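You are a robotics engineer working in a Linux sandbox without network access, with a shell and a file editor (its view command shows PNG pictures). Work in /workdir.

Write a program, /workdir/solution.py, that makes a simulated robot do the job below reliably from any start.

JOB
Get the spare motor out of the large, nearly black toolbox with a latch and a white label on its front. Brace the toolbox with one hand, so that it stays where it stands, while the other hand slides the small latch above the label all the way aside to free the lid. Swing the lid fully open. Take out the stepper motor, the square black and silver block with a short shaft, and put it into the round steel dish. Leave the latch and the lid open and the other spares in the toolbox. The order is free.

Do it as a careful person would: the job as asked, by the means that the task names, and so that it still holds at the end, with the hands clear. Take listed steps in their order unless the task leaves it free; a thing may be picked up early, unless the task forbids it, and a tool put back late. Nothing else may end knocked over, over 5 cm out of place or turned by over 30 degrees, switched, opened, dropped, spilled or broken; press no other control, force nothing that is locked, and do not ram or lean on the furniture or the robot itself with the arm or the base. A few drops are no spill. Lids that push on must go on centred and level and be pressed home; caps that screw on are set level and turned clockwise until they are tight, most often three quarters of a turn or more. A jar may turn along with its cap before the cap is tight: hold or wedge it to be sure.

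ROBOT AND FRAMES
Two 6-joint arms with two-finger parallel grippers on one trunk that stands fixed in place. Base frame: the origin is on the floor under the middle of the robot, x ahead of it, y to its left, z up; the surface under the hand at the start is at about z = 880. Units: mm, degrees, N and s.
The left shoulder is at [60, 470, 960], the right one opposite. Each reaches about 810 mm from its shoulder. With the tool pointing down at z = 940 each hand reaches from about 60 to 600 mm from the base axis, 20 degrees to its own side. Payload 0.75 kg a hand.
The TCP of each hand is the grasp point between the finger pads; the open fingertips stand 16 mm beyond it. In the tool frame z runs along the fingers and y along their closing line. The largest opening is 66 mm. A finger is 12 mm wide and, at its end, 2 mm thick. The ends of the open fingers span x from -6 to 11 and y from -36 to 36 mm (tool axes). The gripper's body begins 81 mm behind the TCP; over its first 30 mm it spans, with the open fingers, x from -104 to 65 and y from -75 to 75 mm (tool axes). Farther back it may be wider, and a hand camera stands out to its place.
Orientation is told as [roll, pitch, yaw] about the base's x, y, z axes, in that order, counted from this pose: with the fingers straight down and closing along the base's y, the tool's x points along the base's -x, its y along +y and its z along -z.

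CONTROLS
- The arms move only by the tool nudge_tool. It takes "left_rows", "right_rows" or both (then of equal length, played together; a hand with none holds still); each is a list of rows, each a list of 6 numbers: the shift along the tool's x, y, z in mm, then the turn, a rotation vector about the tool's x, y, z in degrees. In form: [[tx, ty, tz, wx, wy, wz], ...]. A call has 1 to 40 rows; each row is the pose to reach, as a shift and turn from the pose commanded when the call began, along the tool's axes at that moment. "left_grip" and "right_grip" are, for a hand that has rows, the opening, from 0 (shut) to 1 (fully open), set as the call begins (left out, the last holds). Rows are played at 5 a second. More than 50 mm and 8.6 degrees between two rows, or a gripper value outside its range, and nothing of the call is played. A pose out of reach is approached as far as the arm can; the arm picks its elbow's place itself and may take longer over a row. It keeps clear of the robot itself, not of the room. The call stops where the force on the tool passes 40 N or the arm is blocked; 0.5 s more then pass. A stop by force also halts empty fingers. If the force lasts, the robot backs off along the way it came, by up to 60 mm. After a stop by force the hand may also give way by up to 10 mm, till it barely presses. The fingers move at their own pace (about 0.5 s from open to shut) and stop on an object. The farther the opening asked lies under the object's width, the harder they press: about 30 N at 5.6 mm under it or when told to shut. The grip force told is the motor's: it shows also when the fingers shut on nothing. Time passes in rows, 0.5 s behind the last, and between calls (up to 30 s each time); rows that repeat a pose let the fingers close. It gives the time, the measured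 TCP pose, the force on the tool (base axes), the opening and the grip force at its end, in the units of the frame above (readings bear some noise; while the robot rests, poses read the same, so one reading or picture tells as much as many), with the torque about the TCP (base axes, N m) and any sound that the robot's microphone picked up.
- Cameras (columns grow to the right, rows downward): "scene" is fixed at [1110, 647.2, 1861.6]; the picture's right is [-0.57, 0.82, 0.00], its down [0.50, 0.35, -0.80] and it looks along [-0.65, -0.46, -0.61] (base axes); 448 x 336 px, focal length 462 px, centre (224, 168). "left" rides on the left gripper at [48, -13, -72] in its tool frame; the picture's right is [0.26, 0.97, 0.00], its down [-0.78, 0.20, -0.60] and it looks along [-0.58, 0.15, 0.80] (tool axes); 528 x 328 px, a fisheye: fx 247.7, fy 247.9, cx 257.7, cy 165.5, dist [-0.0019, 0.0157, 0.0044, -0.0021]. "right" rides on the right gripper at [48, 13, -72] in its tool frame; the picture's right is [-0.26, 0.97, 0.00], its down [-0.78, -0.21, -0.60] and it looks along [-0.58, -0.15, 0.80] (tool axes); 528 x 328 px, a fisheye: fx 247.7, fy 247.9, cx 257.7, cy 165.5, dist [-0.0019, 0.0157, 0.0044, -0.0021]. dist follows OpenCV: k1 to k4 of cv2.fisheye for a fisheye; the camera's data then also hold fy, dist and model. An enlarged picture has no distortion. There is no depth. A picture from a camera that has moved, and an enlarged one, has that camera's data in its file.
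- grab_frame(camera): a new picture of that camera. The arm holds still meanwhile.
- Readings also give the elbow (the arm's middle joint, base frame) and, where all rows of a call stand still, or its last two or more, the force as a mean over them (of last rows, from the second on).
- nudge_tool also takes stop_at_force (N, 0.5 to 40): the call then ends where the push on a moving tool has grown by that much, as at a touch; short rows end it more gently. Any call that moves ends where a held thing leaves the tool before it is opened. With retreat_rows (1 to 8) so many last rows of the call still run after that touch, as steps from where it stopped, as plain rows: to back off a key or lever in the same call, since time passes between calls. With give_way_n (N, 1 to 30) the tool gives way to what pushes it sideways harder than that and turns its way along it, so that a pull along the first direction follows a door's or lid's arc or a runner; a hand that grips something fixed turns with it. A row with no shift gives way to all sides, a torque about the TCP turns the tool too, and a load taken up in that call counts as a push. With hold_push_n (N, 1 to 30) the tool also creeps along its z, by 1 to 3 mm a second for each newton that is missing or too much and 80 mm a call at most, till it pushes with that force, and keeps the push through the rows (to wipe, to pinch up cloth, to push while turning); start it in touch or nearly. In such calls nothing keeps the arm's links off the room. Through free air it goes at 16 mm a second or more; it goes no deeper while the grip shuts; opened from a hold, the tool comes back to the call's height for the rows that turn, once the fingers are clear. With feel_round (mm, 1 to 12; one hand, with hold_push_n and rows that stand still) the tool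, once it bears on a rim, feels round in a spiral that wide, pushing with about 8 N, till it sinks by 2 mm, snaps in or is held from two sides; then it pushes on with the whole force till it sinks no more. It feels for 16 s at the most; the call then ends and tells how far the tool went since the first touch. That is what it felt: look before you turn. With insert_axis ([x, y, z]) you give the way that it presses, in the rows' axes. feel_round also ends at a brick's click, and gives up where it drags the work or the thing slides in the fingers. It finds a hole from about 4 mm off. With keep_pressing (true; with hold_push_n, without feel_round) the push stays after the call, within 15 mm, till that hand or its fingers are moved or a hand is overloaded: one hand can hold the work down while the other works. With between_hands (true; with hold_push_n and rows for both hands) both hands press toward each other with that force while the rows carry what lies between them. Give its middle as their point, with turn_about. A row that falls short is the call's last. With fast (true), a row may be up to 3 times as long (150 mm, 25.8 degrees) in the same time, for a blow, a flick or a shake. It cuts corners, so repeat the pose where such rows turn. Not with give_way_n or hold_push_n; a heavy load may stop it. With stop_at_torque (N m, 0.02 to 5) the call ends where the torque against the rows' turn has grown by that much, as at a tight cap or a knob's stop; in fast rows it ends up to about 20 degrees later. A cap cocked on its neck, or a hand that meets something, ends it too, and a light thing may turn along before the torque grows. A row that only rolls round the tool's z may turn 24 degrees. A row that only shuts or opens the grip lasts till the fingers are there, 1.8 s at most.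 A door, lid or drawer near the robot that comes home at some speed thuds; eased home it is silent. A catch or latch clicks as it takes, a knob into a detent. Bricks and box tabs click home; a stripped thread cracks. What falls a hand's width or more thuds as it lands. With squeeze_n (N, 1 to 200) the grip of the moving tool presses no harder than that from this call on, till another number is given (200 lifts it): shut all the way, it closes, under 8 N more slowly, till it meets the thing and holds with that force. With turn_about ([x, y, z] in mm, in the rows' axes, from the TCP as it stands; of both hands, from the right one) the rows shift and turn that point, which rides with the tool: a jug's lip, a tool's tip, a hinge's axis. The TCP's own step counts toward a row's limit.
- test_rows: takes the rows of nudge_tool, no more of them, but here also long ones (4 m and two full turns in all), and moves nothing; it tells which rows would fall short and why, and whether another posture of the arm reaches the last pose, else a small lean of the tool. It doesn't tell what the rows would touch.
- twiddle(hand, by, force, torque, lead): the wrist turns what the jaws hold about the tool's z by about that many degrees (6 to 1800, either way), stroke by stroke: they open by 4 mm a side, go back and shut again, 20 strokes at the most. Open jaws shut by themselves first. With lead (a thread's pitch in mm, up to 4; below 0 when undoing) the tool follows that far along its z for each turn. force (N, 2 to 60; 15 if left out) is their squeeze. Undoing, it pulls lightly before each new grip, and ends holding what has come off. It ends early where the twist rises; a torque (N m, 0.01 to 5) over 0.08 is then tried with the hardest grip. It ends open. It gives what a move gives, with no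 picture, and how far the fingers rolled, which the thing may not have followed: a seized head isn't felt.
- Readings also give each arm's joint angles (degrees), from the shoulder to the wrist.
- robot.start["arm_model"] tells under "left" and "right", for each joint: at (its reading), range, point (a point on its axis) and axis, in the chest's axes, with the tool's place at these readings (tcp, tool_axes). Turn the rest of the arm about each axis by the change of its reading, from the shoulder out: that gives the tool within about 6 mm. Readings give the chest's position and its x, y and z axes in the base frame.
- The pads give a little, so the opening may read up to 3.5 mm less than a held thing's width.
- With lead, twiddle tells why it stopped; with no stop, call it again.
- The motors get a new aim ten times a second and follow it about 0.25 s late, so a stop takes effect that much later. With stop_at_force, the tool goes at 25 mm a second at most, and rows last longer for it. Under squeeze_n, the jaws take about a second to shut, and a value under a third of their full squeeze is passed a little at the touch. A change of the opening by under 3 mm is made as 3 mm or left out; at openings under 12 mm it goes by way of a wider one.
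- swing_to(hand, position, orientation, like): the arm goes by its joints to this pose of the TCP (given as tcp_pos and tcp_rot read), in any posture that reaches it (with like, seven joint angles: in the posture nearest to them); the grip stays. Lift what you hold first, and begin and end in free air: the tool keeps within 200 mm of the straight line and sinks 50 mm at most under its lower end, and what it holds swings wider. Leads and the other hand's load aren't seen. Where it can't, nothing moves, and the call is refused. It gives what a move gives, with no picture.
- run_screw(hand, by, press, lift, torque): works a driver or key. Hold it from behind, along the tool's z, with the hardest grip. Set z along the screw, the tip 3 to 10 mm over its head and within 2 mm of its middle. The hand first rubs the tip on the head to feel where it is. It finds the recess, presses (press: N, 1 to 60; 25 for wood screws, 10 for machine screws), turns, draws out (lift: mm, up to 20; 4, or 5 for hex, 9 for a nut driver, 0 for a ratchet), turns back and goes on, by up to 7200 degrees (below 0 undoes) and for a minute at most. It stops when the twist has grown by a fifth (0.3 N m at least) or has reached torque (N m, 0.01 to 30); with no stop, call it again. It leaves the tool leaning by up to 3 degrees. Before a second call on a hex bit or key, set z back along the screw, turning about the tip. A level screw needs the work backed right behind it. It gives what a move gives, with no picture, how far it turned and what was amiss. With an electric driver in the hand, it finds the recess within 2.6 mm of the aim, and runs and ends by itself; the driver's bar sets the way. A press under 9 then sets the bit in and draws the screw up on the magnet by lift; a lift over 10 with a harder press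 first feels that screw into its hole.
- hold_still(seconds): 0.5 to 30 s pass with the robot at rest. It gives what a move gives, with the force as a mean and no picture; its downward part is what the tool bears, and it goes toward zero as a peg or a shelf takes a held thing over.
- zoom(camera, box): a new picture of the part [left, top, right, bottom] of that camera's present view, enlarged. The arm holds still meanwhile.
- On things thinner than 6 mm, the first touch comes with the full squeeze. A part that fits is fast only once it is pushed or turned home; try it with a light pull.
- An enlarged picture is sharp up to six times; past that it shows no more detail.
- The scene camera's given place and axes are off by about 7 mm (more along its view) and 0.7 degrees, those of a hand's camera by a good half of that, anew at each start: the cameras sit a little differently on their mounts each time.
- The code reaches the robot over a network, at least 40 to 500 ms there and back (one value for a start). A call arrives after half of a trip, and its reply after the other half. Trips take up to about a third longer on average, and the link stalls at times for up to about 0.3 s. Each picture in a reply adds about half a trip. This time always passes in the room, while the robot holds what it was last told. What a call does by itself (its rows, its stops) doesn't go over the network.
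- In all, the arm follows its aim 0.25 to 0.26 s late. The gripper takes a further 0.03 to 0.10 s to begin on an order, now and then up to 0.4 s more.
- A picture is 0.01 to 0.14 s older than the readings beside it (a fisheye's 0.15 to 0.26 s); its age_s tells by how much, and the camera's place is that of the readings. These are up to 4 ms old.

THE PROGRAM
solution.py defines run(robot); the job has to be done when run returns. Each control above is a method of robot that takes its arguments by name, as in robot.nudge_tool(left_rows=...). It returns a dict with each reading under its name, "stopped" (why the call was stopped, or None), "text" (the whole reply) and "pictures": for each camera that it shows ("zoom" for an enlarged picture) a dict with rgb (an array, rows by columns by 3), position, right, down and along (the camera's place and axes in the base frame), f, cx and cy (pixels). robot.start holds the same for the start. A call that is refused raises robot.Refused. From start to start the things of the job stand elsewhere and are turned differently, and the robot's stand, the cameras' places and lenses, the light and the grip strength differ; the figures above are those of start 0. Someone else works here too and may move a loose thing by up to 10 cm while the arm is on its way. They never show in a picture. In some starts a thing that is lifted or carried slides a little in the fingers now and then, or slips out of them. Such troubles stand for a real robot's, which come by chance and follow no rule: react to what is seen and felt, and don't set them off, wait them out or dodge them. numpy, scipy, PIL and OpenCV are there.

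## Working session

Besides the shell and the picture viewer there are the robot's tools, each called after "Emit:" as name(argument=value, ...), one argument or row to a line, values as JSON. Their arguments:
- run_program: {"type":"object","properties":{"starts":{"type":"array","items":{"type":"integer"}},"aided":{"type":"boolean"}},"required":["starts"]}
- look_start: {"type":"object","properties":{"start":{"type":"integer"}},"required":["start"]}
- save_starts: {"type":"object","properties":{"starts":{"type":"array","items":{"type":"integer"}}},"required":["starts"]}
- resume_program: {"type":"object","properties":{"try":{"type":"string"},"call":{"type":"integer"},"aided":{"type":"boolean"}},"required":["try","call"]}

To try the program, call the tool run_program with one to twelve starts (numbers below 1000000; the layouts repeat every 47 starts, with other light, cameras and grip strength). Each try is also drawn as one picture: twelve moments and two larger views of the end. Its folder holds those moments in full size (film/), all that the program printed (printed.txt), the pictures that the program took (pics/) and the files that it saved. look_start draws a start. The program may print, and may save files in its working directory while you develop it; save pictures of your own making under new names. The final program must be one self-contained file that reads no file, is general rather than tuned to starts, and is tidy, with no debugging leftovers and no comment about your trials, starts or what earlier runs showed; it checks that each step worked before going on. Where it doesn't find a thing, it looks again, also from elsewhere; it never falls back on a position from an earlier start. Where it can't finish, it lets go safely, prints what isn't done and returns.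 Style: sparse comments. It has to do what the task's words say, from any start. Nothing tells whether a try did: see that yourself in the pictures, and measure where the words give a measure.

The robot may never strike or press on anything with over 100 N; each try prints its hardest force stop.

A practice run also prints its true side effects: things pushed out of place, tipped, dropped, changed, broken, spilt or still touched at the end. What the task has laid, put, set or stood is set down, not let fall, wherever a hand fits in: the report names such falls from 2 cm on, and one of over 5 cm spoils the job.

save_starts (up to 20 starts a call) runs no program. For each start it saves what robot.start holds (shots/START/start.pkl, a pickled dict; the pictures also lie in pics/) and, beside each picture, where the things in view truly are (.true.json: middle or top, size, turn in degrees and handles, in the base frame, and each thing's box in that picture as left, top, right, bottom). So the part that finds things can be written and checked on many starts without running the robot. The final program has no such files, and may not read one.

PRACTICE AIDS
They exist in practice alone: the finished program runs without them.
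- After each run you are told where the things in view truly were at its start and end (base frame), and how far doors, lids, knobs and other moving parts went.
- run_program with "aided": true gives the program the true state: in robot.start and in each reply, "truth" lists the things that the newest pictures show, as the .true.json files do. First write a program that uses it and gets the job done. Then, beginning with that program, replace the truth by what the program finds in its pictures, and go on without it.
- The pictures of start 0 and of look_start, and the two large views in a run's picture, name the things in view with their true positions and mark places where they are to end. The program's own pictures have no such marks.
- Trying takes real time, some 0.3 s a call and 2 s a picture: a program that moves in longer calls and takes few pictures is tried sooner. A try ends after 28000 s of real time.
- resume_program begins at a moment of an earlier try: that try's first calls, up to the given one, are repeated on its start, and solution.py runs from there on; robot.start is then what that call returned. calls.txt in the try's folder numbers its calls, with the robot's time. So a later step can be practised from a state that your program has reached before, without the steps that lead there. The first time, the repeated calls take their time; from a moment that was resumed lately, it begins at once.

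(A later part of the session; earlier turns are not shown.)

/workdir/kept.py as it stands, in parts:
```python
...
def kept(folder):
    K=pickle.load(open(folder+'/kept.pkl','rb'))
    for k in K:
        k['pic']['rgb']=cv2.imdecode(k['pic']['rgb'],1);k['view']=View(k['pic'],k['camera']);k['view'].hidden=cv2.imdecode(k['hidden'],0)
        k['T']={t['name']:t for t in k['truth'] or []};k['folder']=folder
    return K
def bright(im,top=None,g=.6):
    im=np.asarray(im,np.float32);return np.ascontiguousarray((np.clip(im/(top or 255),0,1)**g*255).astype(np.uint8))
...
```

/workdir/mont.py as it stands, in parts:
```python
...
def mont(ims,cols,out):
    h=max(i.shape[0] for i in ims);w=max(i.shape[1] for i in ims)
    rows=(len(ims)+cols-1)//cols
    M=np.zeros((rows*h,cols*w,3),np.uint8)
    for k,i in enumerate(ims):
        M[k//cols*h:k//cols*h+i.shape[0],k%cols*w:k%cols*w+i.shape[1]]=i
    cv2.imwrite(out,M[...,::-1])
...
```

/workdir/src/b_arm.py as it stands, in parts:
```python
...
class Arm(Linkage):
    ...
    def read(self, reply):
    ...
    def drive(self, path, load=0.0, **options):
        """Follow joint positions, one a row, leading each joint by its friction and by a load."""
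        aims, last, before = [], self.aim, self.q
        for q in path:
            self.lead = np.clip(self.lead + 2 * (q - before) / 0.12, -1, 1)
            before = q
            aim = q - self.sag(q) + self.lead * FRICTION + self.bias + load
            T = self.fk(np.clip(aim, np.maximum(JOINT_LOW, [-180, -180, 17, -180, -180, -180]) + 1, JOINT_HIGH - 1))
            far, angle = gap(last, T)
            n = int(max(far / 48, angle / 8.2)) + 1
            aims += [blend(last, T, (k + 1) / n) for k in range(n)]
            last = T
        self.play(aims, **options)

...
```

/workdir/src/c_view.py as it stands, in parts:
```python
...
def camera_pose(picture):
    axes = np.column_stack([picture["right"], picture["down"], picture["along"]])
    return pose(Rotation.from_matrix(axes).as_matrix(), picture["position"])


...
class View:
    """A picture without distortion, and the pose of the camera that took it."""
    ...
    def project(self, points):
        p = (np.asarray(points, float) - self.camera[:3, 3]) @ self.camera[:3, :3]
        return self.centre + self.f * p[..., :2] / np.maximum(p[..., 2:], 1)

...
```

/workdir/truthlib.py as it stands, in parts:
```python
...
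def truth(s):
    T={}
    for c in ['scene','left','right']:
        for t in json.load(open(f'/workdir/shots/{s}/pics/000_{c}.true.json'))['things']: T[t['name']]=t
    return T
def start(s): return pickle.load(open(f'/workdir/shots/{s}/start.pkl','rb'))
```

```bash
cd /workdir; cat offl.py kept.py truthlib.py mp.py tab.py; ls runs | tail -20; python3 tab.py | head -60
```

```text
import sys,time
exec(open('/workdir/solution.py').read())
from truthlib import *
class R: pass
DEBUG=False
def job(s):
    r=R();r.start=start(s);j=Job(r);T=truth(s);c=T['spares case']
    j.box=flat_pose(*c['centre'][:2],c['yaw']);j.dish=flat_pose(*T['steel parts dish']['centre'][:2],0);return j
if __name__=='__main__':
  for s in sorted(range(47),key=lambda s:wrap(truth(s)['spares case']['yaw']+90)):
    j=job(s);t=time.time();o='%2d yaw %4d '%(s,wrap(yaw_of(j.box)+90)-90)
    try:
        h,Rl,b,Rb,sp=j.plan_latch();o+='latch %s %s e%.1f | brace %s %s e%.1f q2 %d '%(h.name[0],describe(Rl)[:2],h.effort(j.latch_poses(Rl)),describe(Rb)[:2],sp[:2],b.effort(j.brace_poses(Rb,sp)),b.posture(j.brace_poses(Rb,sp)[1])[2])
    except Failed as e: o+=str(e)
    try:
        h,Rl,x=j.plan_lid();o+='| lid %s %s %d e%.1f'%(h.name[0],describe(Rl),x,h.effort(j.lid_poses(Rl,x)))
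    except Failed as e: o+=str(e)
    print(o,'%.1fs'%(time.time()-t))
  print([h.posture(survey_pose(h)) for h in j.hands])
import pickle,cv2,numpy as np,glob,re
exec(open('/workdir/solution.py').read())
DEBUG=False
def kept(folder):
    K=pickle.load(open(folder+'/kept.pkl','rb'))
    for k in K:
        k['pic']['rgb']=cv2.imdecode(k['pic']['rgb'],1);k['view']=View(k['pic'],k['camera']);k['view'].hidden=cv2.imdecode(k['hidden'],0)
        k['T']={t['name']:t for t in k['truth'] or []};k['folder']=folder
    return K
def bright(im,top=None,g=.6):
    im=np.asarray(im,np.float32);return np.ascontiguousarray((np.clip(im/(top or 255),0,1)**g*255).astype(np.uint8))
def draw(im,view,pts,col=(255,0,0),s=1,r=1):
    for u in view.project(np.reshape(pts,(-1,3))):
        if np.abs(u).max()<5000: cv2.circle(im,tuple(((u+.5)*s*16-8).round().astype(int)),r*16,col,-1,cv2.LINE_AA,4)
    return im
from mont import mont
import json,pickle,numpy as np
def truth(s):
    T={}
    for c in ['scene','left','right']:
        for t in json.load(open(f'/workdir/shots/{s}/pics/000_{c}.true.json'))['things']: T[t['name']]=t
    return T
def start(s): return pickle.load(open(f'/workdir/shots/{s}/start.pkl','rb'))
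import sys,cv2,numpy as np
from mont import mont
# mp.py out cols [r] files
out=sys.argv[1];cols=int(sys.argv[2]);ims=[]
opt=sys.argv[3]
for f in sys.argv[4:]:
    im=cv2.imread(f)[...,::-1].copy()
    if 'r' in opt: im=im[::-1,::-1].copy()
    if 'g' in opt: im=(255*(im/255.)**0.55).astype(np.uint8)
    if '2' in opt: im=cv2.resize(im,None,fx=2,fy=2,interpolation=cv2.INTER_CUBIC)
    cv2.putText(im,'/'.join(f.split('/')[1::2])[-28:],(5,14),0,0.45,(255,0,0),1);ims.append(im)
mont(ims,cols,out)
from truthlib import *
import numpy as np
rows=[]
for s in range(47):
    T=truth(s);c=T.get('spares case');d=T.get('steel parts dish')
    if c is None: print(s,'none');continue
    y=c['yaw'];y=y-360 if y>90 else y
    a=np.radians(y);ex=np.array([np.cos(a),np.sin(a)]);ey=np.array([-np.sin(a),np.cos(a)]);C=np.array(c['centre'][:2])
    L=np.array([60,470]);R=np.array([60,-470])
    lat=C-70*ey
    def az(p,S):
        v=p-S;return np.degrees(np.arctan2(v@ey,v@ex))
    D=np.array(d['centre'][:2]) if d else np.array([np.nan]*2)
    rows.append((y,s,C,np.linalg.norm(lat-L),az(lat,L),np.linalg.norm(lat-R),az(lat,R),np.linalg.norm(C-L),np.linalg.norm(C-R),D,np.linalg.norm(D-L),np.linalg.norm(D-R),(D-C)@ex,(D-C)@ey))
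for r in sorted(rows,key=lambda r:r[0]):
    print('s%2d yaw %4d C %4d %4d | latch L %3d az %4d R %3d az %4d | C L %3d R %3d | D %4.0f %4.0f L %3.0f R %3.0f inbox %4.0f %4.0f'%(r[1],r[0],*r[2],*r[3:9],*r[9],*r[10:]))
005_start0
006_start1
007_start2
007_start3
007_start4
007_start5
007_start6
007_start7
008_start0
009_start0
010_start0
011_start0
012_start0
013_start0
014_start15
014_start19
014_start21
014_start38
014_start42
014_start46
s21 yaw -188 C  419   -8 | latch L 550 az  140 R 646 az -116 | C L 597 R 585 | D  303  271 L 314 R 780 inbox  154 -260
s39 yaw -180 C  423   47 | latch L 506 az  135 R 690 az -121 | C L 557 R 631 | D  332  311 L 315 R 827 inbox   91 -264
s41 yaw -172 C  384   62 | latch L 462 az  124 R 678 az -125 | C L 520 R 622 | D  306  320 L 288 R 827 inbox   41 -266
s20 yaw -167 C  371  -45 | latch L 535 az  110 R 574 az -133 | C L 601 R 526 | D  327  172 L 400 R 695 inbox   -6 -221
s27 yaw -156 C  424   26 | latch L 506 az  107 R 652 az -144 | C L 574 R 615 | D  378  300 L 361 R 833 inbox  -69 -269
s42 yaw -154 C  419  -28 | latch L 545 az  101 R 602 az -149 | C L 613 R 569 | D  490  182 L 518 R 781 inbox -156 -158
s40 yaw -146 C  380  -22 | latch L 516 az   88 R 578 az -153 | C L 586 R 550 | D  323  197 L 379 R 717 inbox  -75 -213
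s17 yaw -145 C  459  -31 | latch L 570 az   93 R 612 az -160 | C L 640 R 593 | D  389  240 L 401 R 783 inbox  -98 -262
s24 yaw -136 C  409 -138 | latch L 633 az   74 R 486 az -172 | C L 701 R 481 | D  404  358 L 362 R 897 inbox -341 -360
s19 yaw -134 C  339 -119 | latch L 586 az   66 R 460 az -165 | C L 651 R 448 | D  450  137 L 513 R 721 inbox -261  -98
s 7 yaw -131 C  363  -60 | latch L 544 az   68 R 520 az -167 | C L 610 R 509 | D  319  266 L 330 R 780 inbox -217 -247
s34 yaw -121 C  510  -55 | latch L 625 az   69 R 596 az  170 | C L 691 R 612 | D  453  342 L 413 R 902 inbox -311 -253
s15 yaw -114 C  384  -85 | latch L 587 az   50 R 488 az  171 | C L 642 R 503 | D  373  180 L 427 R 721 inbox -238 -118
s22 yaw -105 C  446  -66 | latch L 607 az   46 R 528 az  157 | C L 660 R 558 | D  379  187 L 426 R 730 inbox -227 -130
s10 yaw -103 C  499 -124 | latch L 686 az   45 R 518 az  147 | C L 738 R 558 | D  473  413 L 417 R 975 inbox -517 -146
s 5 yaw  -99 C  541  -82 | latch L 679 az   46 R 573 az  143 | C L 732 R 617 | D  418  209 L 443 R 768 inbox -268 -167
s30 yaw  -95 C  369 -143 | latch L 652 az   26 R 410 az  149 | C L 686 R 449 | D  434   95 L 530 R 678 inbox -243   44
s 8 yaw  -92 C  461  -37 | latch L 603 az   35 R 546 az  144 | C L 646 R 590 | D  517  283 L 494 R 881 inbox -322   45
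s 9 yaw  -91 C  499  -89 | latch L 668 az   34 R 531 az  137 | C L 710 R 581 | D  466  303 L 439 R 873 inbox -391  -40
s23 yaw  -91 C  442  -97 | latch L 646 az   29 R 487 az  141 | C L 683 R 533 | D  416  231 L 429 R 786 inbox -327  -32
s12 yaw  -87 C  351  -22 | latch L 542 az   21 R 496 az  150 | C L 571 R 534 | D  356  328 L 328 R 851 inbox -349   23
s36 yaw  -81 C  388 -154 | latch L 685 az   13 R 400 az  130 | C L 704 R 455 | D  357  197 L 403 R 730 inbox -352   24
s 0 yaw  -74 C  454  -78 | latch L 654 az   13 R 495 az  122 | C L 674 R 555 | D  320  214 L 365 R 732 inbox -318  -48
s 4 yaw  -72 C  374  -75 | latch L 618 az    5 R 447 az  128 | C L 628 R 504 | D  329  223 L 365 R 743 inbox -297   49
s28 yaw  -71 C  409 -149 | latch L 701 az    4 R 410 az  117 | C L 710 R 474 | D  305  270 L 316 R 780 inbox -430   38
s16 yaw  -70 C  368 -172 | latch L 708 az    0 R 365 az  118 | C L 712 R 428 | D  441  141 L 503 R 720 inbox -269  176
s35 yaw  -69 C  412  -11 | latch L 581 az    8 R 520 az  125 | C L 596 R 578 | D  356  235 L 378 R 765 inbox -250   36
s14 yaw  -68 C  491  -96 | latch L 696 az    9 R 504 az  111 | C L 711 R 570 | D  449  249 L 447 R 817 inbox -336   90
s11 yaw  -65 C  417 -170 | latch L 731 az   -1 R 399 az  107 | C L 732 R 466 | D  441  266 L 432 R 829 inbox -385  206
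s13 yaw  -65 C  445 -142 | latch L 717 az    1 R 438 az  107 | C L 723 R 505 | D  336  173 L 405 R 700 inbox -332   34
s46 yaw  -64 C  582 -105 | latch L 760 az   11 R 567 az  100 | C L 776 R 636 | D  403  129 L 484 R 690 inbox -289  -58
s44 yaw  -62 C  549 -113 | latch L 749 az    6 R 536 az   99 | C L 760 R 605 | D  474  215 L 486 R 800 inbox -325   88
s18 yaw  -58 C  569 -105 | latch L 759 az    4 R 556 az   94 | C L 767 R 626 | D  482  250 L 476 R 835 inbox -347  114
s29 yaw  -58 C  433 -102 | latch L 685 az   -4 R 455 az  104 | C L 682 R 523 | D  372  242 L 386 R 777 inbox -324  131
s33 yaw  -53 C  512 -172 | latch L 790 az   -6 R 471 az   85 | C L 785 R 541 | D  305  126 L 422 R 644 inbox -363   14
s37 yaw  -53 C  445  -52 | latch L 653 az   -6 R 499 az  101 | C L 648 R 568 | D  427  349 L 386 R 897 inbox -331  227
s 6 yaw  -44 C  505 -157 | latch L 784 az  -15 R 475 az   77 | C L 768 R 544 | D  359  109 L 469 R 652 inbox -290   90
s26 yaw  -43 C  553 -124 | latch L 783 az  -12 R 534 az   76 | C L 771 R 602 | D  354  262 L 360 R 789 inbox -409  147
s 3 yaw  -42 C  579 -120 | latch L 796 az  -11 R 558 az   74 | C L 785 R 625 | D  426  245 L 430 R 803 inbox -358  169
s31 yaw  -34 C  509 -139 | latch L 782 az  -24 R 492 az   67 | C L 756 R 557 | D  343  151 L 426 R 682 inbox -300  148
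s32 yaw  -28 C  492 -154 | latch L 793 az  -31 R 473 az   60 | C L 758 R 535 | D  361  178 L 419 R 714 inbox -272  232
s 1 yaw    0 C  512 -112 | latch L 793 az  -55 R 535 az   32 | C L 736 R 576 | D  473  213 L 486 R 798 inbox  -39  325
s45 yaw    5 C  406  -31 | latch L 670 az  -63 R 510 az   41 | C L 608 R 558 | D  317  326 L 295 R 836 inbox  -58  363
s25 yaw   10 C  441  -85 | latch L 737 az  -67 R 504 az   28 | C L 673 R 541 | D  340  123 L 446 R 656 inbox  -63  222
s 2 yaw   19 C  439  -57 | latch L 716 az  -74 R 530 az   21 | C L 649 R 560 | D  288  200 L 353 R 708 inbox  -59  292
s43 yaw   24 C  569 -219 | latch L 925 az  -78 R 569 az   -4 | C L 856 R 567 | D  412   52 L 546 R 630 inbox  -33  311
s38 yaw   30 C  561   20 | latch L 740 az  -73 R 686 az    8 | C L 673 R 700 | D  298  104 L 437 R 621 inbox -186  204
```

View /workdir/start0/pics/000_scene.png

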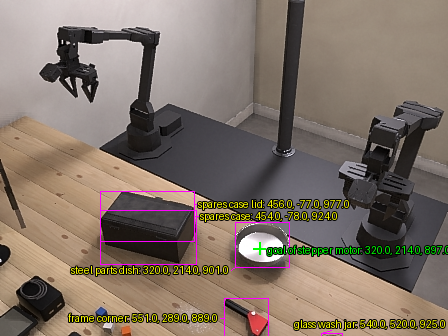

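```bash
cd /workdir; for s in 19 21 15; do echo "#### $s"; cat runs/014_start$s/out.txt | cut -c1-150 | head -70; done; ls runs/014_start19 runs/014_start19/*/ | head -60
```

```text
#### 19
calib right [ 5.8 -2.5 -2.5] [1. 1.]
calib left [ 1.9 -1.5  4.8] [0.97 1.  ]
== survey
== close
== latch
plan to the latch 0.6
plan to brace the toolbox 0.9
latch left (85, 44, 0) brace (-141, 45, 0) [ 24 -20 105]
fix left off [-9.1 -3.9  6.2] turn [-2.4  4.3  2.5]
fix left off [ 0.5  1.3 -1. ] turn [-0.3 -0.4 -0. ]
  touch 18 [ 1.8 -1.4  1.4] [-0.9  1.4  0.3]
  touch 12 [ 1.4 -1.6  2.4] [ 0.2  3.2 -1. ]
  touch 6 [ 2.6 -0.3  8.1] [ 0.4  4.3 -4. ]
  bear [-0.  -0.  -6.5] [0.5 1.2 9.1] [-0.2 -0.6 -4.5]
  bear [ -0.  -0. -13.] [ 0.6  7.4 18.4] [ -0.   -0.3 -11. ]
fix left off [-0.7  1.6 -1.3] turn [ 0.2  0.  -0.2]
  latch [-17.4 -68.9  80. ] 0.5 [-3.8 15.7 -2.6]
  latch [-13.6 -68.7  80.9] 0.0 [-1.9 17.2 -1.5]
  latch [ -9.5 -69.4  80.4] 0.2 [-2.8 17.4 -2.1]
  latch [ -9.3 -67.3  80.4] 0.5 [-1.2 20.1 -1.3]
  latch [ -8.7 -67.1  80.2] 2.4 [ 0.4 12.9  0.4]
  bear [  1.8   1.8 -13. ] [-4.2  0.4 16.9] [  3.    4.4 -12.4]
  latch [ -7.3 -67.1  80.3] 4.3 [ 2.7 12.5  3. ]
  latch [ -4.3 -66.9  80.2] 5.7 [ 1.3 23.3 -1. ]
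  latch [ -1.7 -67.   80.5] 6.1 [ 2.4 23.  -1. ]
  latch [  2.6 -67.   80.2] 6.9 [ 3.3 21.8 -3.3]
  latch [  7.1 -67.   80.3] 6.9 [ 2.2 24.9 -2.3]
  latch [ 10.9 -66.9  80.3] 6.7 [ 3.1 18.5  0.3]
  latch [ 15.3 -66.7  80.3] 6.8 [ 3.  22.5 -1.6]
  latch [ 17.8 -66.9  80.4] 6.3 [ 2.9 25.  -2. ]
  latch [ 17.9 -66.8  80.4] 6.6 [ 2.  27.7 -2.6]
  bear [  3.4   3.5 -13. ] [-1.9 -1.4 25.4] [  3.6   4.7 -11. ]
  latch [ 18.2 -66.7  80.4] 8.2 [ 4.4 23.6 -2. ]
  latch [ 18.3 -66.6  80.5] 9.9 [ 4.9 28.7 -0.9]
  bear [-0.  -0.  -6.5] [-1.2  2.9  7.2] [ 0.2  1.3 -4.8]
== latched
fix left off [ 0.9 -4.5  1.7] turn [-0.1 -0.   0.6]
== lid
plan to the lid's lip 0.8
lid right (114, 20, -90) -60
fix right off [ -0.2  -6.1 -12.3] turn [-1.   4.2 -0.2]
fix right off [-1.2 -0.2 -1.1] turn [ 0.5 -0.1 -0.1]
== ajar
== inside
plan to get a view 2.3
view right (-139, 60, 90) [ 80. -60. 340.]
#### 21
calib right [ 2.9  1.2 -1.4] [1. 1.]
calib left [ 1.2 -1.7  0.1] [1.   0.97]
== survey
== close
== latch
plan to the latch 0.0
plan to brace the toolbox 0.2
latch left (78, 37, 0) brace (-117, 55, 0) [ 24 -20 105]
fix left off [ 3.  -0.3  1.3] turn [2.2 1.  2.3]
fix left off [-0.9 -0.9 -2.5] turn [-0.4  0.   0.3]
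  touch 18 [ 0.5 -0.4  3.5] [-0.2  0.5 -1.2]
  touch 12 [ 0.5 -1.1  5.7] [ 1.8  3.4 -3. ]
  touch 6 [ 1.1 -0.4  6.2] [ 1.5  3.  -3.3]
  bear [-0.  -0.  -6.5] [-6.  -9.2  0. ] [ 0.2  1.1 -2.5]
  bear [ -0.  -0. -13.] [ 0.9  0.4 -0.3] [ 1.5  3.2 -9.8]
fix left off [1.1 1.3 2.4] turn [-0.2 -0.2 -0.2]
  latch [-18.9 -68.2  78.2] 0.0 [ 20.1 -10.9  -1.9]
  latch [-16.3 -68.2  77.4] 0.8 [ 19.3 -10.   -1.8]
  latch [-12.8 -68.3  77.5] 1.2 [20.2 -9.2 -0.6]
  latch [-10.4 -68.4  77.4] 0.7 [21.1 -9.4 -1.4]
  latch [ -9.1 -68.5  78.5] 0.8 [ 21.5 -10.   -1.5]
  latch [ -5.2 -67.8  78.6] 1.8 [ 21.6 -10.1  -1.6]
  latch [ -2.4 -67.4  79. ] 2.1 [ 20.  -10.4  -1.3]
  latch [  1.8 -67.5  79.3] 2.1 [ 20.7 -10.1  -1.4]
  latch [  4.5 -67.6  79.4] 1.0 [ 19.9 -10.7  -2.1]
  latch [  6.  -67.9  79.5] 0.8 [20.1 -9.9 -1.6]
  latch [  9.2 -68.1  79.9] 1.7 [19.8 -9.9 -0.8]
  latch [ 11.7 -67.9  79.8] 1.9 [19.6 -9.2 -2.3]
  latch [ 15.7 -68.   79.8] 2.0 [ 19.5 -10.3  -1.3]
  latch [ 18.4 -68.2  79.8] 1.3 [20.  -9.8 -2.1]
  latch [ 21.  -68.   80.1] 1.2 [19.1 -9.9 -1. ]
  latch [ 23.6 -68.1  79.9] 0.8 [18.7 -9.8 -0.4]
  bear [-0.  -0.  -6.5] [-0.7 -0.9 -6. ] [ 1.   2.3 -4.3]
== latched
fix left off [-33.2   4.7  -1.5] turn [-0.2  0.2  7.7]
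== lid
plan to the lid's lip 0.2
lid left (98, 20, -90) -60
fix left off [-14.9  -6.3   1.9] turn [-0.2  1.5 -1.4]
fix left off [ 7.3 -0.3 -2.4] turn [-0.2  0.  -0.2]
== ajar
== inside
plan to get a view 1.9
view left (107, 60, -135) [  0. -10. 290.]
#### 15
calib right [-0.  -0.1 -1.6] [1. 1.]
calib left [-6.4 -0.9  2.9] [0.97 1.  ]
== survey
== close
== latch
plan to the latch 0.0
plan to brace the toolbox 0.9
latch left (78, 37, 0) brace (-165, 45, 0) [ 48 -20 105]
fix left off [ 7.8 -2.7  9.4] turn [ 1.9 -3.1 -0.8]
fix left off [-0.9 -0.5 -2. ] turn [ 0.1 -0.1 -0.2]
  touch 18 [ 2.7 -1.5  2. ] [-1.   1.6  0.3]
  touch 12 [ 2.7 -1.1  3. ] [-1.   1.4  0.3]
  touch 6 [ 1.6 -1.5  2.5] [-0.5  1.4  0.4]
  touch 0 [ 1.8 -1.1  3.2] [-0.1  2.1 -0.3]
  touch -6 [ 3.3 -0.5  4.5] [-0.5  2.2 -0.7]
  touch -12 [ 3.5  0.5 10.4] [ 0.4  3.4 -4.6]
  bear [-0.  -0.  -6.5] [ 3.4  3.1 11.5] [-0.8  0.1 -6.5]
  bear [ -0.  -0. -13.] [ 4.1  2.3 17.9] [  3.6   5.  -13.2]
fix left off [-1.4  2.4 -1.3] turn [ 0.2  0.2 -0. ]
  latch [-19.9 -69.1  79.6] 0.0 [-4.6 18.5  0. ]
  latch [-14.4 -68.6  80.2] 1.1 [-3.  17.6 -1. ]
  latch [ -9.9 -69.4  79.6] 0.5 [-2.7 17.8 -0.6]
  latch [ -8.8 -67.4  79.9] 0.6 [-3.2 22.6 -0.9]
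  latch [ -7.8 -67.1  79.7] 2.3 [-2.9 24.7 -0.7]
  bear [  1.    2.3 -13. ] [-4.8 -4.8 15.5] [  2.    5.5 -11.9]
  latch [ -3.  -67.2  79.5] 4.2 [-1.2 21.1 -0.9]
  latch [  0.6 -67.4  79.7] 3.4 [-1.5 25.9 -2.1]
  latch [  3.4 -67.1  79.5] 3.5 [-1.8 25.5 -1.2]
  latch [  7.5 -67.2  80.4] 3.7 [-2.  25.6 -1.9]
  latch [ 10.9 -66.7  80.4] 3.2 [-2.8 25.  -2.1]
  latch [ 12.9 -66.5  80.7] 2.4 [-2.4 26.7 -1.2]
  latch [ 15.1 -66.2  80.6] 2.5 [-1.9 26.7 -1. ]
  latch [ 18.3 -66.   80.6] 3.1 [-0.1 25.4 -1.1]
  latch [ 20.8 -65.8  80.5] 2.9 [-0.9 25.1 -1.5]
  latch [ 23.1 -65.9  80.5] 3.3 [-1.  20.9  0.6]
  bear [-0.  -0.  -6.5] [-7.7 -5.2  3. ] [ 1.2  3.5 -5.8]
== latched
fix left off [ -1.9 -13.3   1.1] turn [-0.2 -0.1  2.2]
== lid
plan to the lid's lip 0.2
lid right (98, 20, -90) -60
fix right off [-6.1 26.5 16.2] turn [ 0.4 -3.4  5.3]
fix right off [-2.2  3.1 -0.5] turn [-0.3  0.2  0.5]
== ajar
== inside
plan to get a view 1.9
view left (51, 45, -135) [  0. -60. 340.]
runs/014_start19:
calls.txt
film
film.png
kept.pkl
log.pkl
out.txt
pics
printed.txt
solution.py

runs/014_start19/film/:
00_0s.png
01_10s.png
02_22s.png
03_35s.png
04_46s.png
05_58s.png
06_69s.png
07_83s.png
08_95s.png
09_107s.png
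10_121s.png
11_133s.png

runs/014_start19/pics/:
000_left.json
000_left.png
000_right.json
000_right.png
000_scene.json
000_scene.png
001_zoom.json
001_zoom.png
002_zoom.json
002_zoom.png
006_zoom.json
006_zoom.png
007_zoom.json
007_zoom.png
008_scene.json
008_scene.png
009_zoom.json
009_zoom.png
010_zoom.json
010_zoom.png
011_zoom.json
011_zoom.png
014_zoom.json
014_zoom.png
018_zoom.json
018_zoom.png
025_zoom.json
025_zoom.png
060_zoom.json
060_zoom.png
068_zoom.json
068_zoom.png
070_zoom.json
070_zoom.png
```

```bash
cd /workdir; cat > t1.py <<'E'
exec(open('kept.py').read())
ims=[]
for s in (21,42,19,15,46,38):
    K=kept(f'runs/014_start{s}')
    print(s,[(k['stage'][:3],k['hand'][0],k['pic']['rgb'].shape[:2],round(k['view'].f)) for k in K][:9])
    if s in (21,15,46,38):
      for k in K[2:7]:
        if k['stage']=='survey' and k['hand']!='scene' or k['stage']=='close':
            im=k['pic']['rgb'];im=cv2.resize(im,None,fx=440/im.shape[1],fy=440/im.shape[1],interpolation=cv2.INTER_AREA)[:330]
            ims.append(np.ascontiguousarray(im))
mont(ims,4,'v/a.png')
E
python3 t1.py; cat mont.py
```

```text
21 [('sta', 'r', (528, 528), 286), ('sta', 'l', (528, 528), 293), ('sur', 'r', (528, 528), 145), ('sur', 'l', (528, 528), 145), ('sur', 's', (336, 448), 399), ('clo', 'r', (528, 528), 578), ('clo', 'l', (528, 528), 626), ('clo', 'l', (528, 528), 575), ('lat', 'l', (528, 528), 463)]
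42 [('sta', 'r', (528, 528), 286), ('sta', 'l', (528, 528), 292), ('sur', 'r', (528, 528), 145), ('sur', 'l', (528, 528), 145), ('sur', 's', (336, 448), 462), ('clo', 'r', (528, 528), 817), ('clo', 'l', (528, 528), 611), ('clo', 'l', (528, 528), 809), ('lat', 'l', (528, 528), 455)]
19 [('sta', 'r', (528, 528), 286), ('sta', 'l', (528, 528), 292), ('sur', 'r', (528, 528), 145), ('sur', 'l', (528, 528), 145), ('sur', 's', (336, 448), 422), ('clo', 'r', (528, 528), 653), ('clo', 'l', (528, 528), 524), ('clo', 'l', (528, 528), 793), ('lat', 'l', (528, 528), 447)]
15 [('sta', 'r', (528, 528), 287), ('sta', 'l', (528, 528), 291), ('sur', 'r', (528, 528), 145), ('sur', 'l', (528, 528), 145), ('sur', 's', (336, 448), 462), ('clo', 'r', (528, 528), 560), ('clo', 'l', (528, 528), 557), ('clo', 'l', (528, 528), 687), ('lat', 'l', (528, 528), 436)]
46 [('sta', 'r', (528, 528), 287), ('sta', 'l', (528, 528), 290), ('sur', 'r', (528, 528), 145), ('sur', 'l', (528, 528), 145), ('sur', 's', (336, 448), 462), ('clo', 'r', (528, 528), 692), ('clo', 'l', (528, 528), 1019), ('clo', 'l', (528, 528), 751), ('lat', 'r', (528, 528), 596)]
38 [('sta', 'r', (528, 528), 287), ('sta', 'l', (528, 528), 292), ('sur', 'r', (528, 528), 145), ('sur', 'l', (528, 528), 145), ('sur', 's', (336, 448), 453), ('clo', 'r', (528, 528), 878), ('clo', 'l', (528, 528), 775), ('clo', 'l', (528, 528), 651), ('lat', 'r', (528, 528), 623)]
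import sys,pickle,numpy as np,cv2
def mont(ims,cols,out):
    h=max(i.shape[0] for i in ims);w=max(i.shape[1] for i in ims)
    rows=(len(ims)+cols-1)//cols
    M=np.zeros((rows*h,cols*w,3),np.uint8)
    for k,i in enumerate(ims):
        M[k//cols*h:k//cols*h+i.shape[0],k%cols*w:k%cols*w+i.shape[1]]=i
    cv2.imwrite(out,M[...,::-1])
if __name__=='__main__':
    cam=sys.argv[1];ims=[]
    for s in sys.argv[3:]:
        d=pickle.load(open(f'shots/{s}/start.pkl','rb'))
        im=d['pictures'][cam]['rgb'].copy();cv2.putText(im,s,(5,20),0,0.7,(255,0,0),2);ims.append(im)
    mont(ims,4,sys.argv[2])
```

View /workdir/v/a.png

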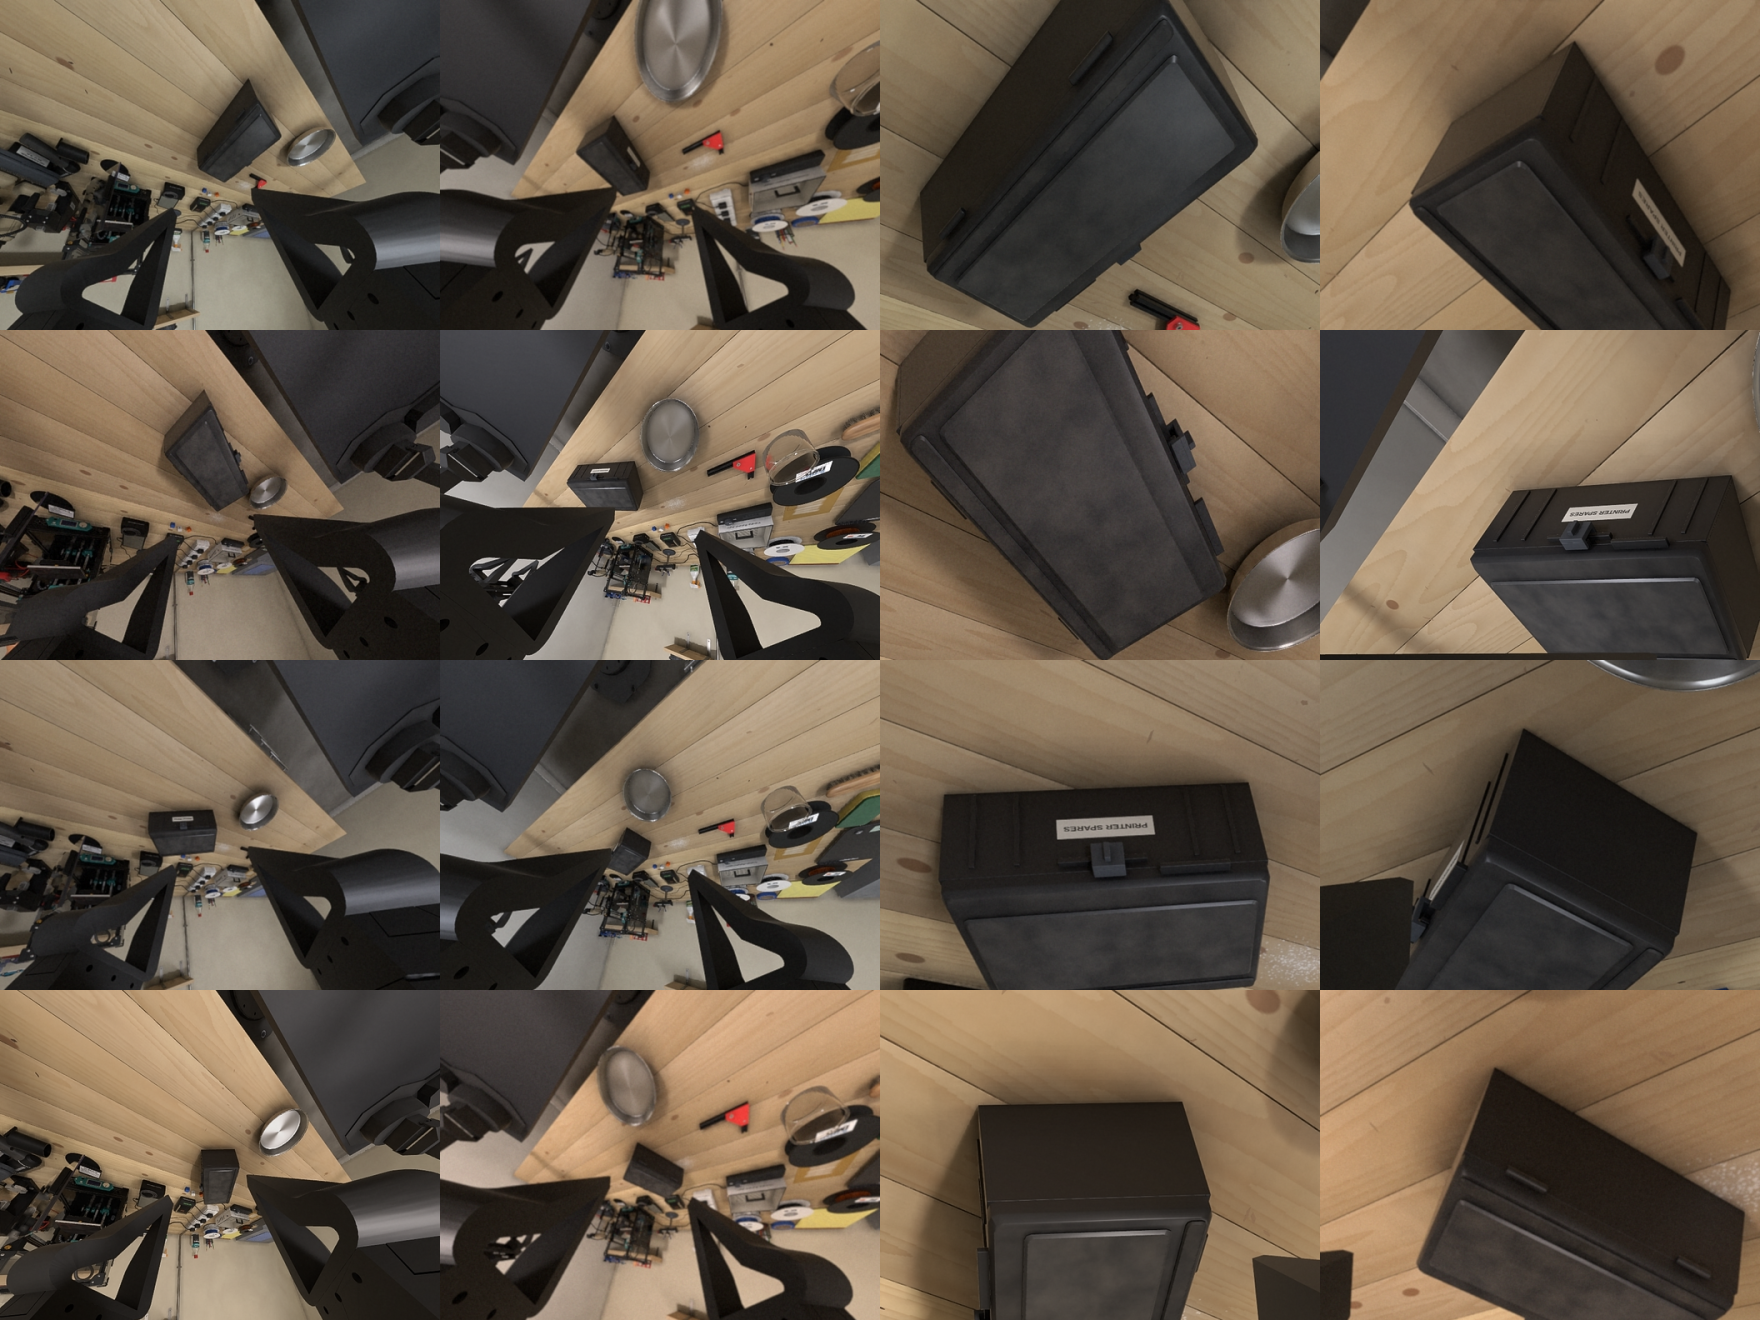

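```bash
cd /workdir; cat > t1.py <<'E'
exec(open('kept.py').read())
from truthlib import *
ims=[];P=[]
for s in range(0,47):
    p=start(s)['pictures']['scene'];v=View(p,camera_pose(p));T=truth(s)
    P.append(np.r_[p['position'],p['f']])
    c=T['spares case']['centre'];d=T['steel parts dish']['centre']
    u=v.project((np.array(c)+d)/2).astype(int)
    im=np.pad(p['rgb'],((100,100),(150,150),(0,0)))[u[1]+100-65:u[1]+100+65,u[0]+150-135:u[0]+150+115].copy()
    cv2.putText(im,str(s),(3,12),0,0.4,(255,0,0),1);ims.append(im)
mont(ims,7,'v/a.png');P=np.array(P);print(P.min(0),P.max(0))
E
python3 t1.py
```

```text
[-566.6 -574.8 1567.3  303.1] [1279.1 1261.5 2124.3  461.6]
```

View /workdir/v/a.png

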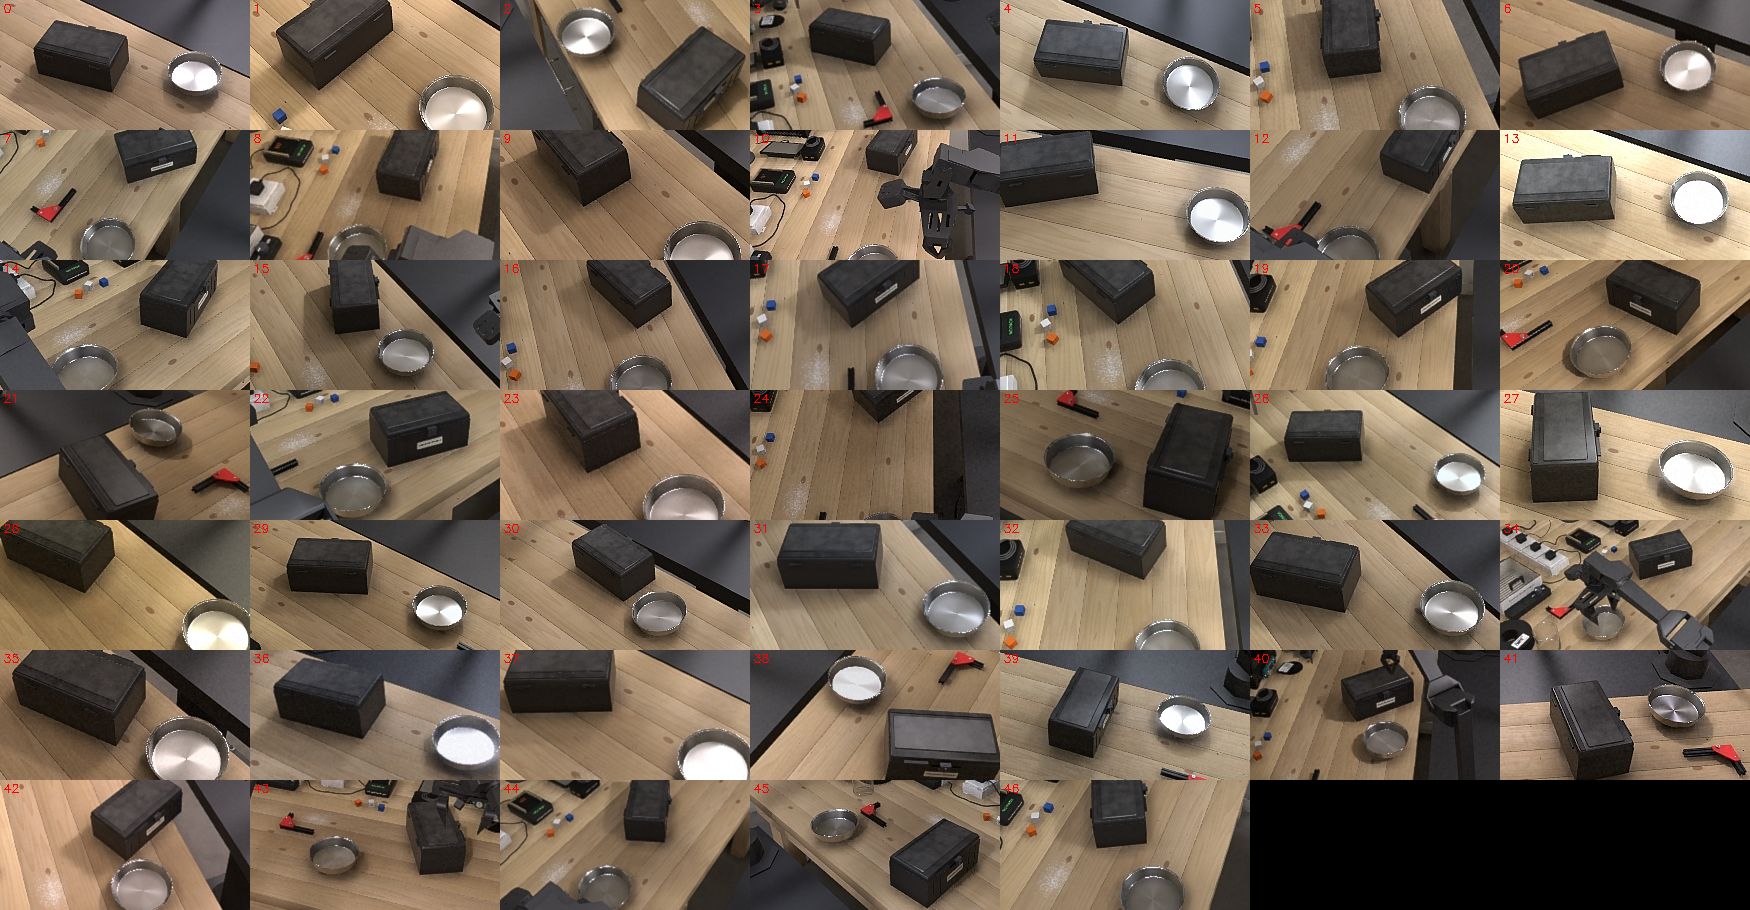

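```bash
cd /workdir; for s in 38 46; do echo "#### $s"; cat runs/014_start$s/out.txt | cut -c1-110 | sed -n 6,50p; done; python3 - <<'E'
from truthlib import *
T=truth(0)
for k,t in T.items(): print(k,{a:b for a,b in t.items() if a not in('name','box')})
E
```

```text
#### 38
plan to the latch 4.0
plan to brace the toolbox 0.5
latch right (36, 31, 0) brace (-74, 45, 0) [-24   0 105]
fix right off [ 3.7 -5.9 -5.5] turn [-1.3 -0.5 -2.6]
fix right off [1.8 2.3 4. ] turn [ 0.6 -0.8 -0.2]
  touch 18 [-0.8 -0.7  3.6] [ 1.1 -1.  -1.3]
  touch 12 [-0.1 -0.   7.5] [ 3.4 -3.5 -3.2]
  bear [-0.  -0.  -6.5] [ 3.3 -2.8  5.1] [ 1.  -1.4 -3.5]
  bear [ -0.  -0. -13.] [-5.3  4.9 -2.8] [  5.8  -6.  -10.4]
fix right off [-3.9 -1.6  0.2] turn [-0.   0.3  0.2]
  latch [-17.2 -70.2  88.2] 2.0 [-21.  -10.1  -0.7]
  latch [-12.5 -69.9  91.9] 1.9 [-21.2 -10.7  -0.9]
  latch [ -8.2 -69.9  94.5] 1.3 [-21.8 -11.7  -1.3]
  latch [ -4.8 -68.8  96. ] 0.5 [-23.7 -12.1  -2. ]
  latch [ -1.  -68.9  98.3] 2.0 [-24.7 -12.6  -2. ]
  latch [  2.6 -69.  100.8] 1.8 [-26.  -11.9  -3.6]
  latch [  6.1 -68.8 103.4] 1.7 [-26.  -12.8  -2.2]
  latch [ 10.1 -68.8 107.6] 2.3 [-25.4 -13.9  -2.8]
  latch [ 13.9 -69.3 111.5] 2.3 [-25.9 -12.6  -3.9]
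  latch [ 17.8 -69.6 115.3] 2.1 [-26.8 -13.   -3. ]
  latch [ 21.9 -69.7 119.5] 1.4 [-27.3 -13.5  -3.9]
  bear [-0.  -0.  -6.5] [-1.9  1.7 -7.6] [ 3.8 -4.2 -4.8]
== latched
fix right off [5.1 7.9 0.6] turn [-0.  -0.1  0.5]
== lid
plan to the lid's lip 1.5
lid right (58, 14, 90) -60
fix right off [ -2.4   0.2 -11. ] turn [-1.7  2.1 -0.2]
fix right off [-0.   4.1  2.4] turn [ 0.6 -0.6 -0.2]
== ajar
== inside
plan to get a view inf
Traceback (most recent call last):
  File "solution.py", line 879, in run
    try: go(robot)
         ~~^^^^^^^
  File "solution.py", line 903, in go
    g,T=j.viewpoint(j.hands,pts,[(((x)/90)**2+((y+10)/50)**2+((z-330)/80)**2,apply(j.box,[x,y,z])) for x in(-8
        ~~~~~~~~~~~^^^^^^^^^^^^^^^^^^^^^^^^^^^^^^^^^^^^^^^^^^^^^^^^^^^^^^^^^^^^^^^^^^^^^^^^^^^^^^^^^^^^^^^^^^^
  File "solution.py", line 856, in viewpoint
    return cheapest(options, lambda plan: tight(plan[0].room([plan[1]], things), least_room, 60), "to get a vi
  File "solution.py", line 639, in cheapest
    raise Failed(f"found no way {what}")
<run_path>.Failed: found no way to get a view
#### 46
plan to the latch 1.4
plan to brace the toolbox 1.9
latch right (71, 37, 0) brace (-15, 36, 0) [-96 -40 105]
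fix right off [3.  0.9 4.5] turn [-3.3 -0.6  1.7]
fix right off [ 1.4 -0.7 -1.6] turn [-0.3  0.  -0.2]
  touch 18 [0.7 0.9 9.7] [ 1.6 -3.1 -1. ]
  bear [-0.  -0.  -6.5] [ 1.2 -1.6  4. ] [-0.2 -0.5 -1.7]
  bear [ -0.  -0. -13.] [ 7.4 -6.8  2.5] [ 1.7 -3.4 -6.3]
fix right off [-3.1 -1.1 -0.1] turn [ 0.1  0.1 -0. ]
  latch [-16.9 -68.3  81.2] 0.0 [0.  2.4 2.2]
  latch [-12.1 -68.1  78.1] 0.2 [6.4 8.4 1.3]
  latch [ -9.8 -69.   81. ] 0.2 [10.6 14.7 -3.1]
  latch [ -7.9 -68.4  82.6] 0.9 [-3.   1.3  2.3]
  latch [ -4.1 -67.7  81.5] 1.7 [-2.3  2.8  2.5]
  latch [  1.9 -66.6  81.7] 2.1 [ 3.3  7.6 -0.5]
  latch [  7.9 -67.4  81.5] 1.6 [11.5 15.6 -2.8]
  latch [ 13.1 -67.7  82.3] 1.2 [11.8 15.1 -4.1]
  latch [ 16.4 -67.1  82.9] 1.0 [10.2 14.  -4.4]
  latch [ 22.1 -66.8  83.3] 1.7 [10.7 13.3 -2.8]
  bear [-0.  -0.  -6.5] [-1.9  1.3 -5.7] [ 1.6 -3.4 -1.4]
== latched
fix right off [ 14.7 -26.9   0.8] turn [ 0.1 -0.3  7.1]
== lid
plan to the lid's lip 1.1
lid right (74, 14, -90) -60
fix right off [ 7.9 -6.5  5.4] turn [-0.4 -0.5 -0.8]
Traceback (most recent call last):
  File "solution.py", line 879, in run
    try: go(robot)
         ~~^^^^^^^
  File "solution.py", line 900, in go
    stage('lid');h=j.open_lid()
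                   ~~~~~~~~~~^^
  File "solution.py", line 829, in open_lid
    self.fix(hand)
    ~~~~~~~~^^^^^^
  File "solution.py", line 689, in fix
    raise Moved("the label is not where it was")
<run_path>.Moved: the label is not where it was
spares case {'centre': [454.0, -78.0, 924.0], 'size': [230.0, 134.0, 88.0], 'yaw': -74.0, 'tilt': 0, 'foot_top_z': [880.0, 968.0]}
spares case latch {'centre': [386.0, -98.0, 965.0], 'handles': [[381.0, -100.0, 965.0]], 'moves': 'slides', 'axis': [0.28, -0.96, 0.0], 'now': 0.0, 'shut_open': [0.0, 26.0]}
spares case lid {'centre': [456.0, -77.0, 977.0], 'handles': [[372.0, -40.0, 974.0]], 'moves': 'turns', 'axis': [-0.28, 0.96, 0.0], 'pivot': [521.0, -59.0, 968.0], 'now': -0.0, 'shut_open': [0.0, 96.0]}
steel parts dish {'centre': [320.0, 214.0, 901.0], 'size': [150.0, 146.0, 42.0], 'yaw': -56.0, 'tilt': 0, 'foot_top_z': [880.0, 922.0]}
glass wash jar {'centre': [540.0, 520.0, 925.0], 'size': [78.0, 78.0, 90.0], 'yaw': -90.0, 'tilt': 0, 'foot_top_z': [880.0, 970.0]}
frame corner {'centre': [551.0, 289.0, 889.0], 'size': [120.0, 78.0, 19.0], 'yaw': -90.0, 'tilt': 0, 'foot_top_z': [880.0, 899.0]}
wire brush {'centre': [540.0, 740.0, 900.0], 'size': [266.0, 30.0, 40.0], 'yaw': -87.0, 'tilt': 0, 'foot_top_z': [880.0, 920.0], 'handles': [[536.0, 816.0, 913.0]]}
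```

```bash
cd /workdir; cat > t1.py <<'E'
exec(open('kept.py').read())
ims=[]
for s in (19,42,15,21):
    K=kept(f'runs/014_start{s}')
    k=K[-1];ims.append(k['pic']['rgb'])
    print(s,{n:(t['centre'],t.get('size'),t.get('yaw'),t.get('now')) for n,t in k['T'].items() if 'motor' in n or 'case' in n})
for s in (19,42,15,21):
    K=kept(f'runs/014_start{s}')
    k=[k for k in K if k['stage']=='latched'][0];ims.append(bright(k['pic']['rgb']))
mont([cv2.resize(i,(440,440),interpolation=cv2.INTER_AREA) for i in ims],4,'v/a.png')
E
python3 t1.py
```

```text
19 {'spares case': ([339.0, -120.0, 924.0], [230.0, 134.0, 88.0], -133.0, None), 'spares case latch': ([270.0, -90.0, 965.0], None, None, 26.0), 'spares case lid': ([401.0, -179.0, 1034.0], None, None, 96.0), 'stepper motor': ([381.0, -45.0, 912.0], [35.0, 35.0, 58.0], -127.0, None)}
42 {'spares case': ([425.0, -38.0, 924.0], [230.0, 134.0, 88.0], -152.0, None), 'spares case latch': ([388.0, 23.0, 965.0], None, None, 4.4), 'spares case lid': ([426.0, -40.0, 977.0], None, None, -0.0)}
15 {'spares case': ([374.0, -86.0, 924.0], [230.0, 134.0, 88.0], -105.0, None), 'spares case latch': ([300.0, -88.0, 965.0], None, None, 21.4), 'spares case lid': ([376.0, -87.0, 977.0], None, None, 0.0)}
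21 {'spares case': ([392.0, -22.0, 924.0], [230.0, 134.0, 88.0], 178.0, None), 'spares case latch': ([394.0, 49.0, 965.0], None, None, 0.1), 'spares case lid': ([392.0, -25.0, 977.0], None, None, 0.0)}
```

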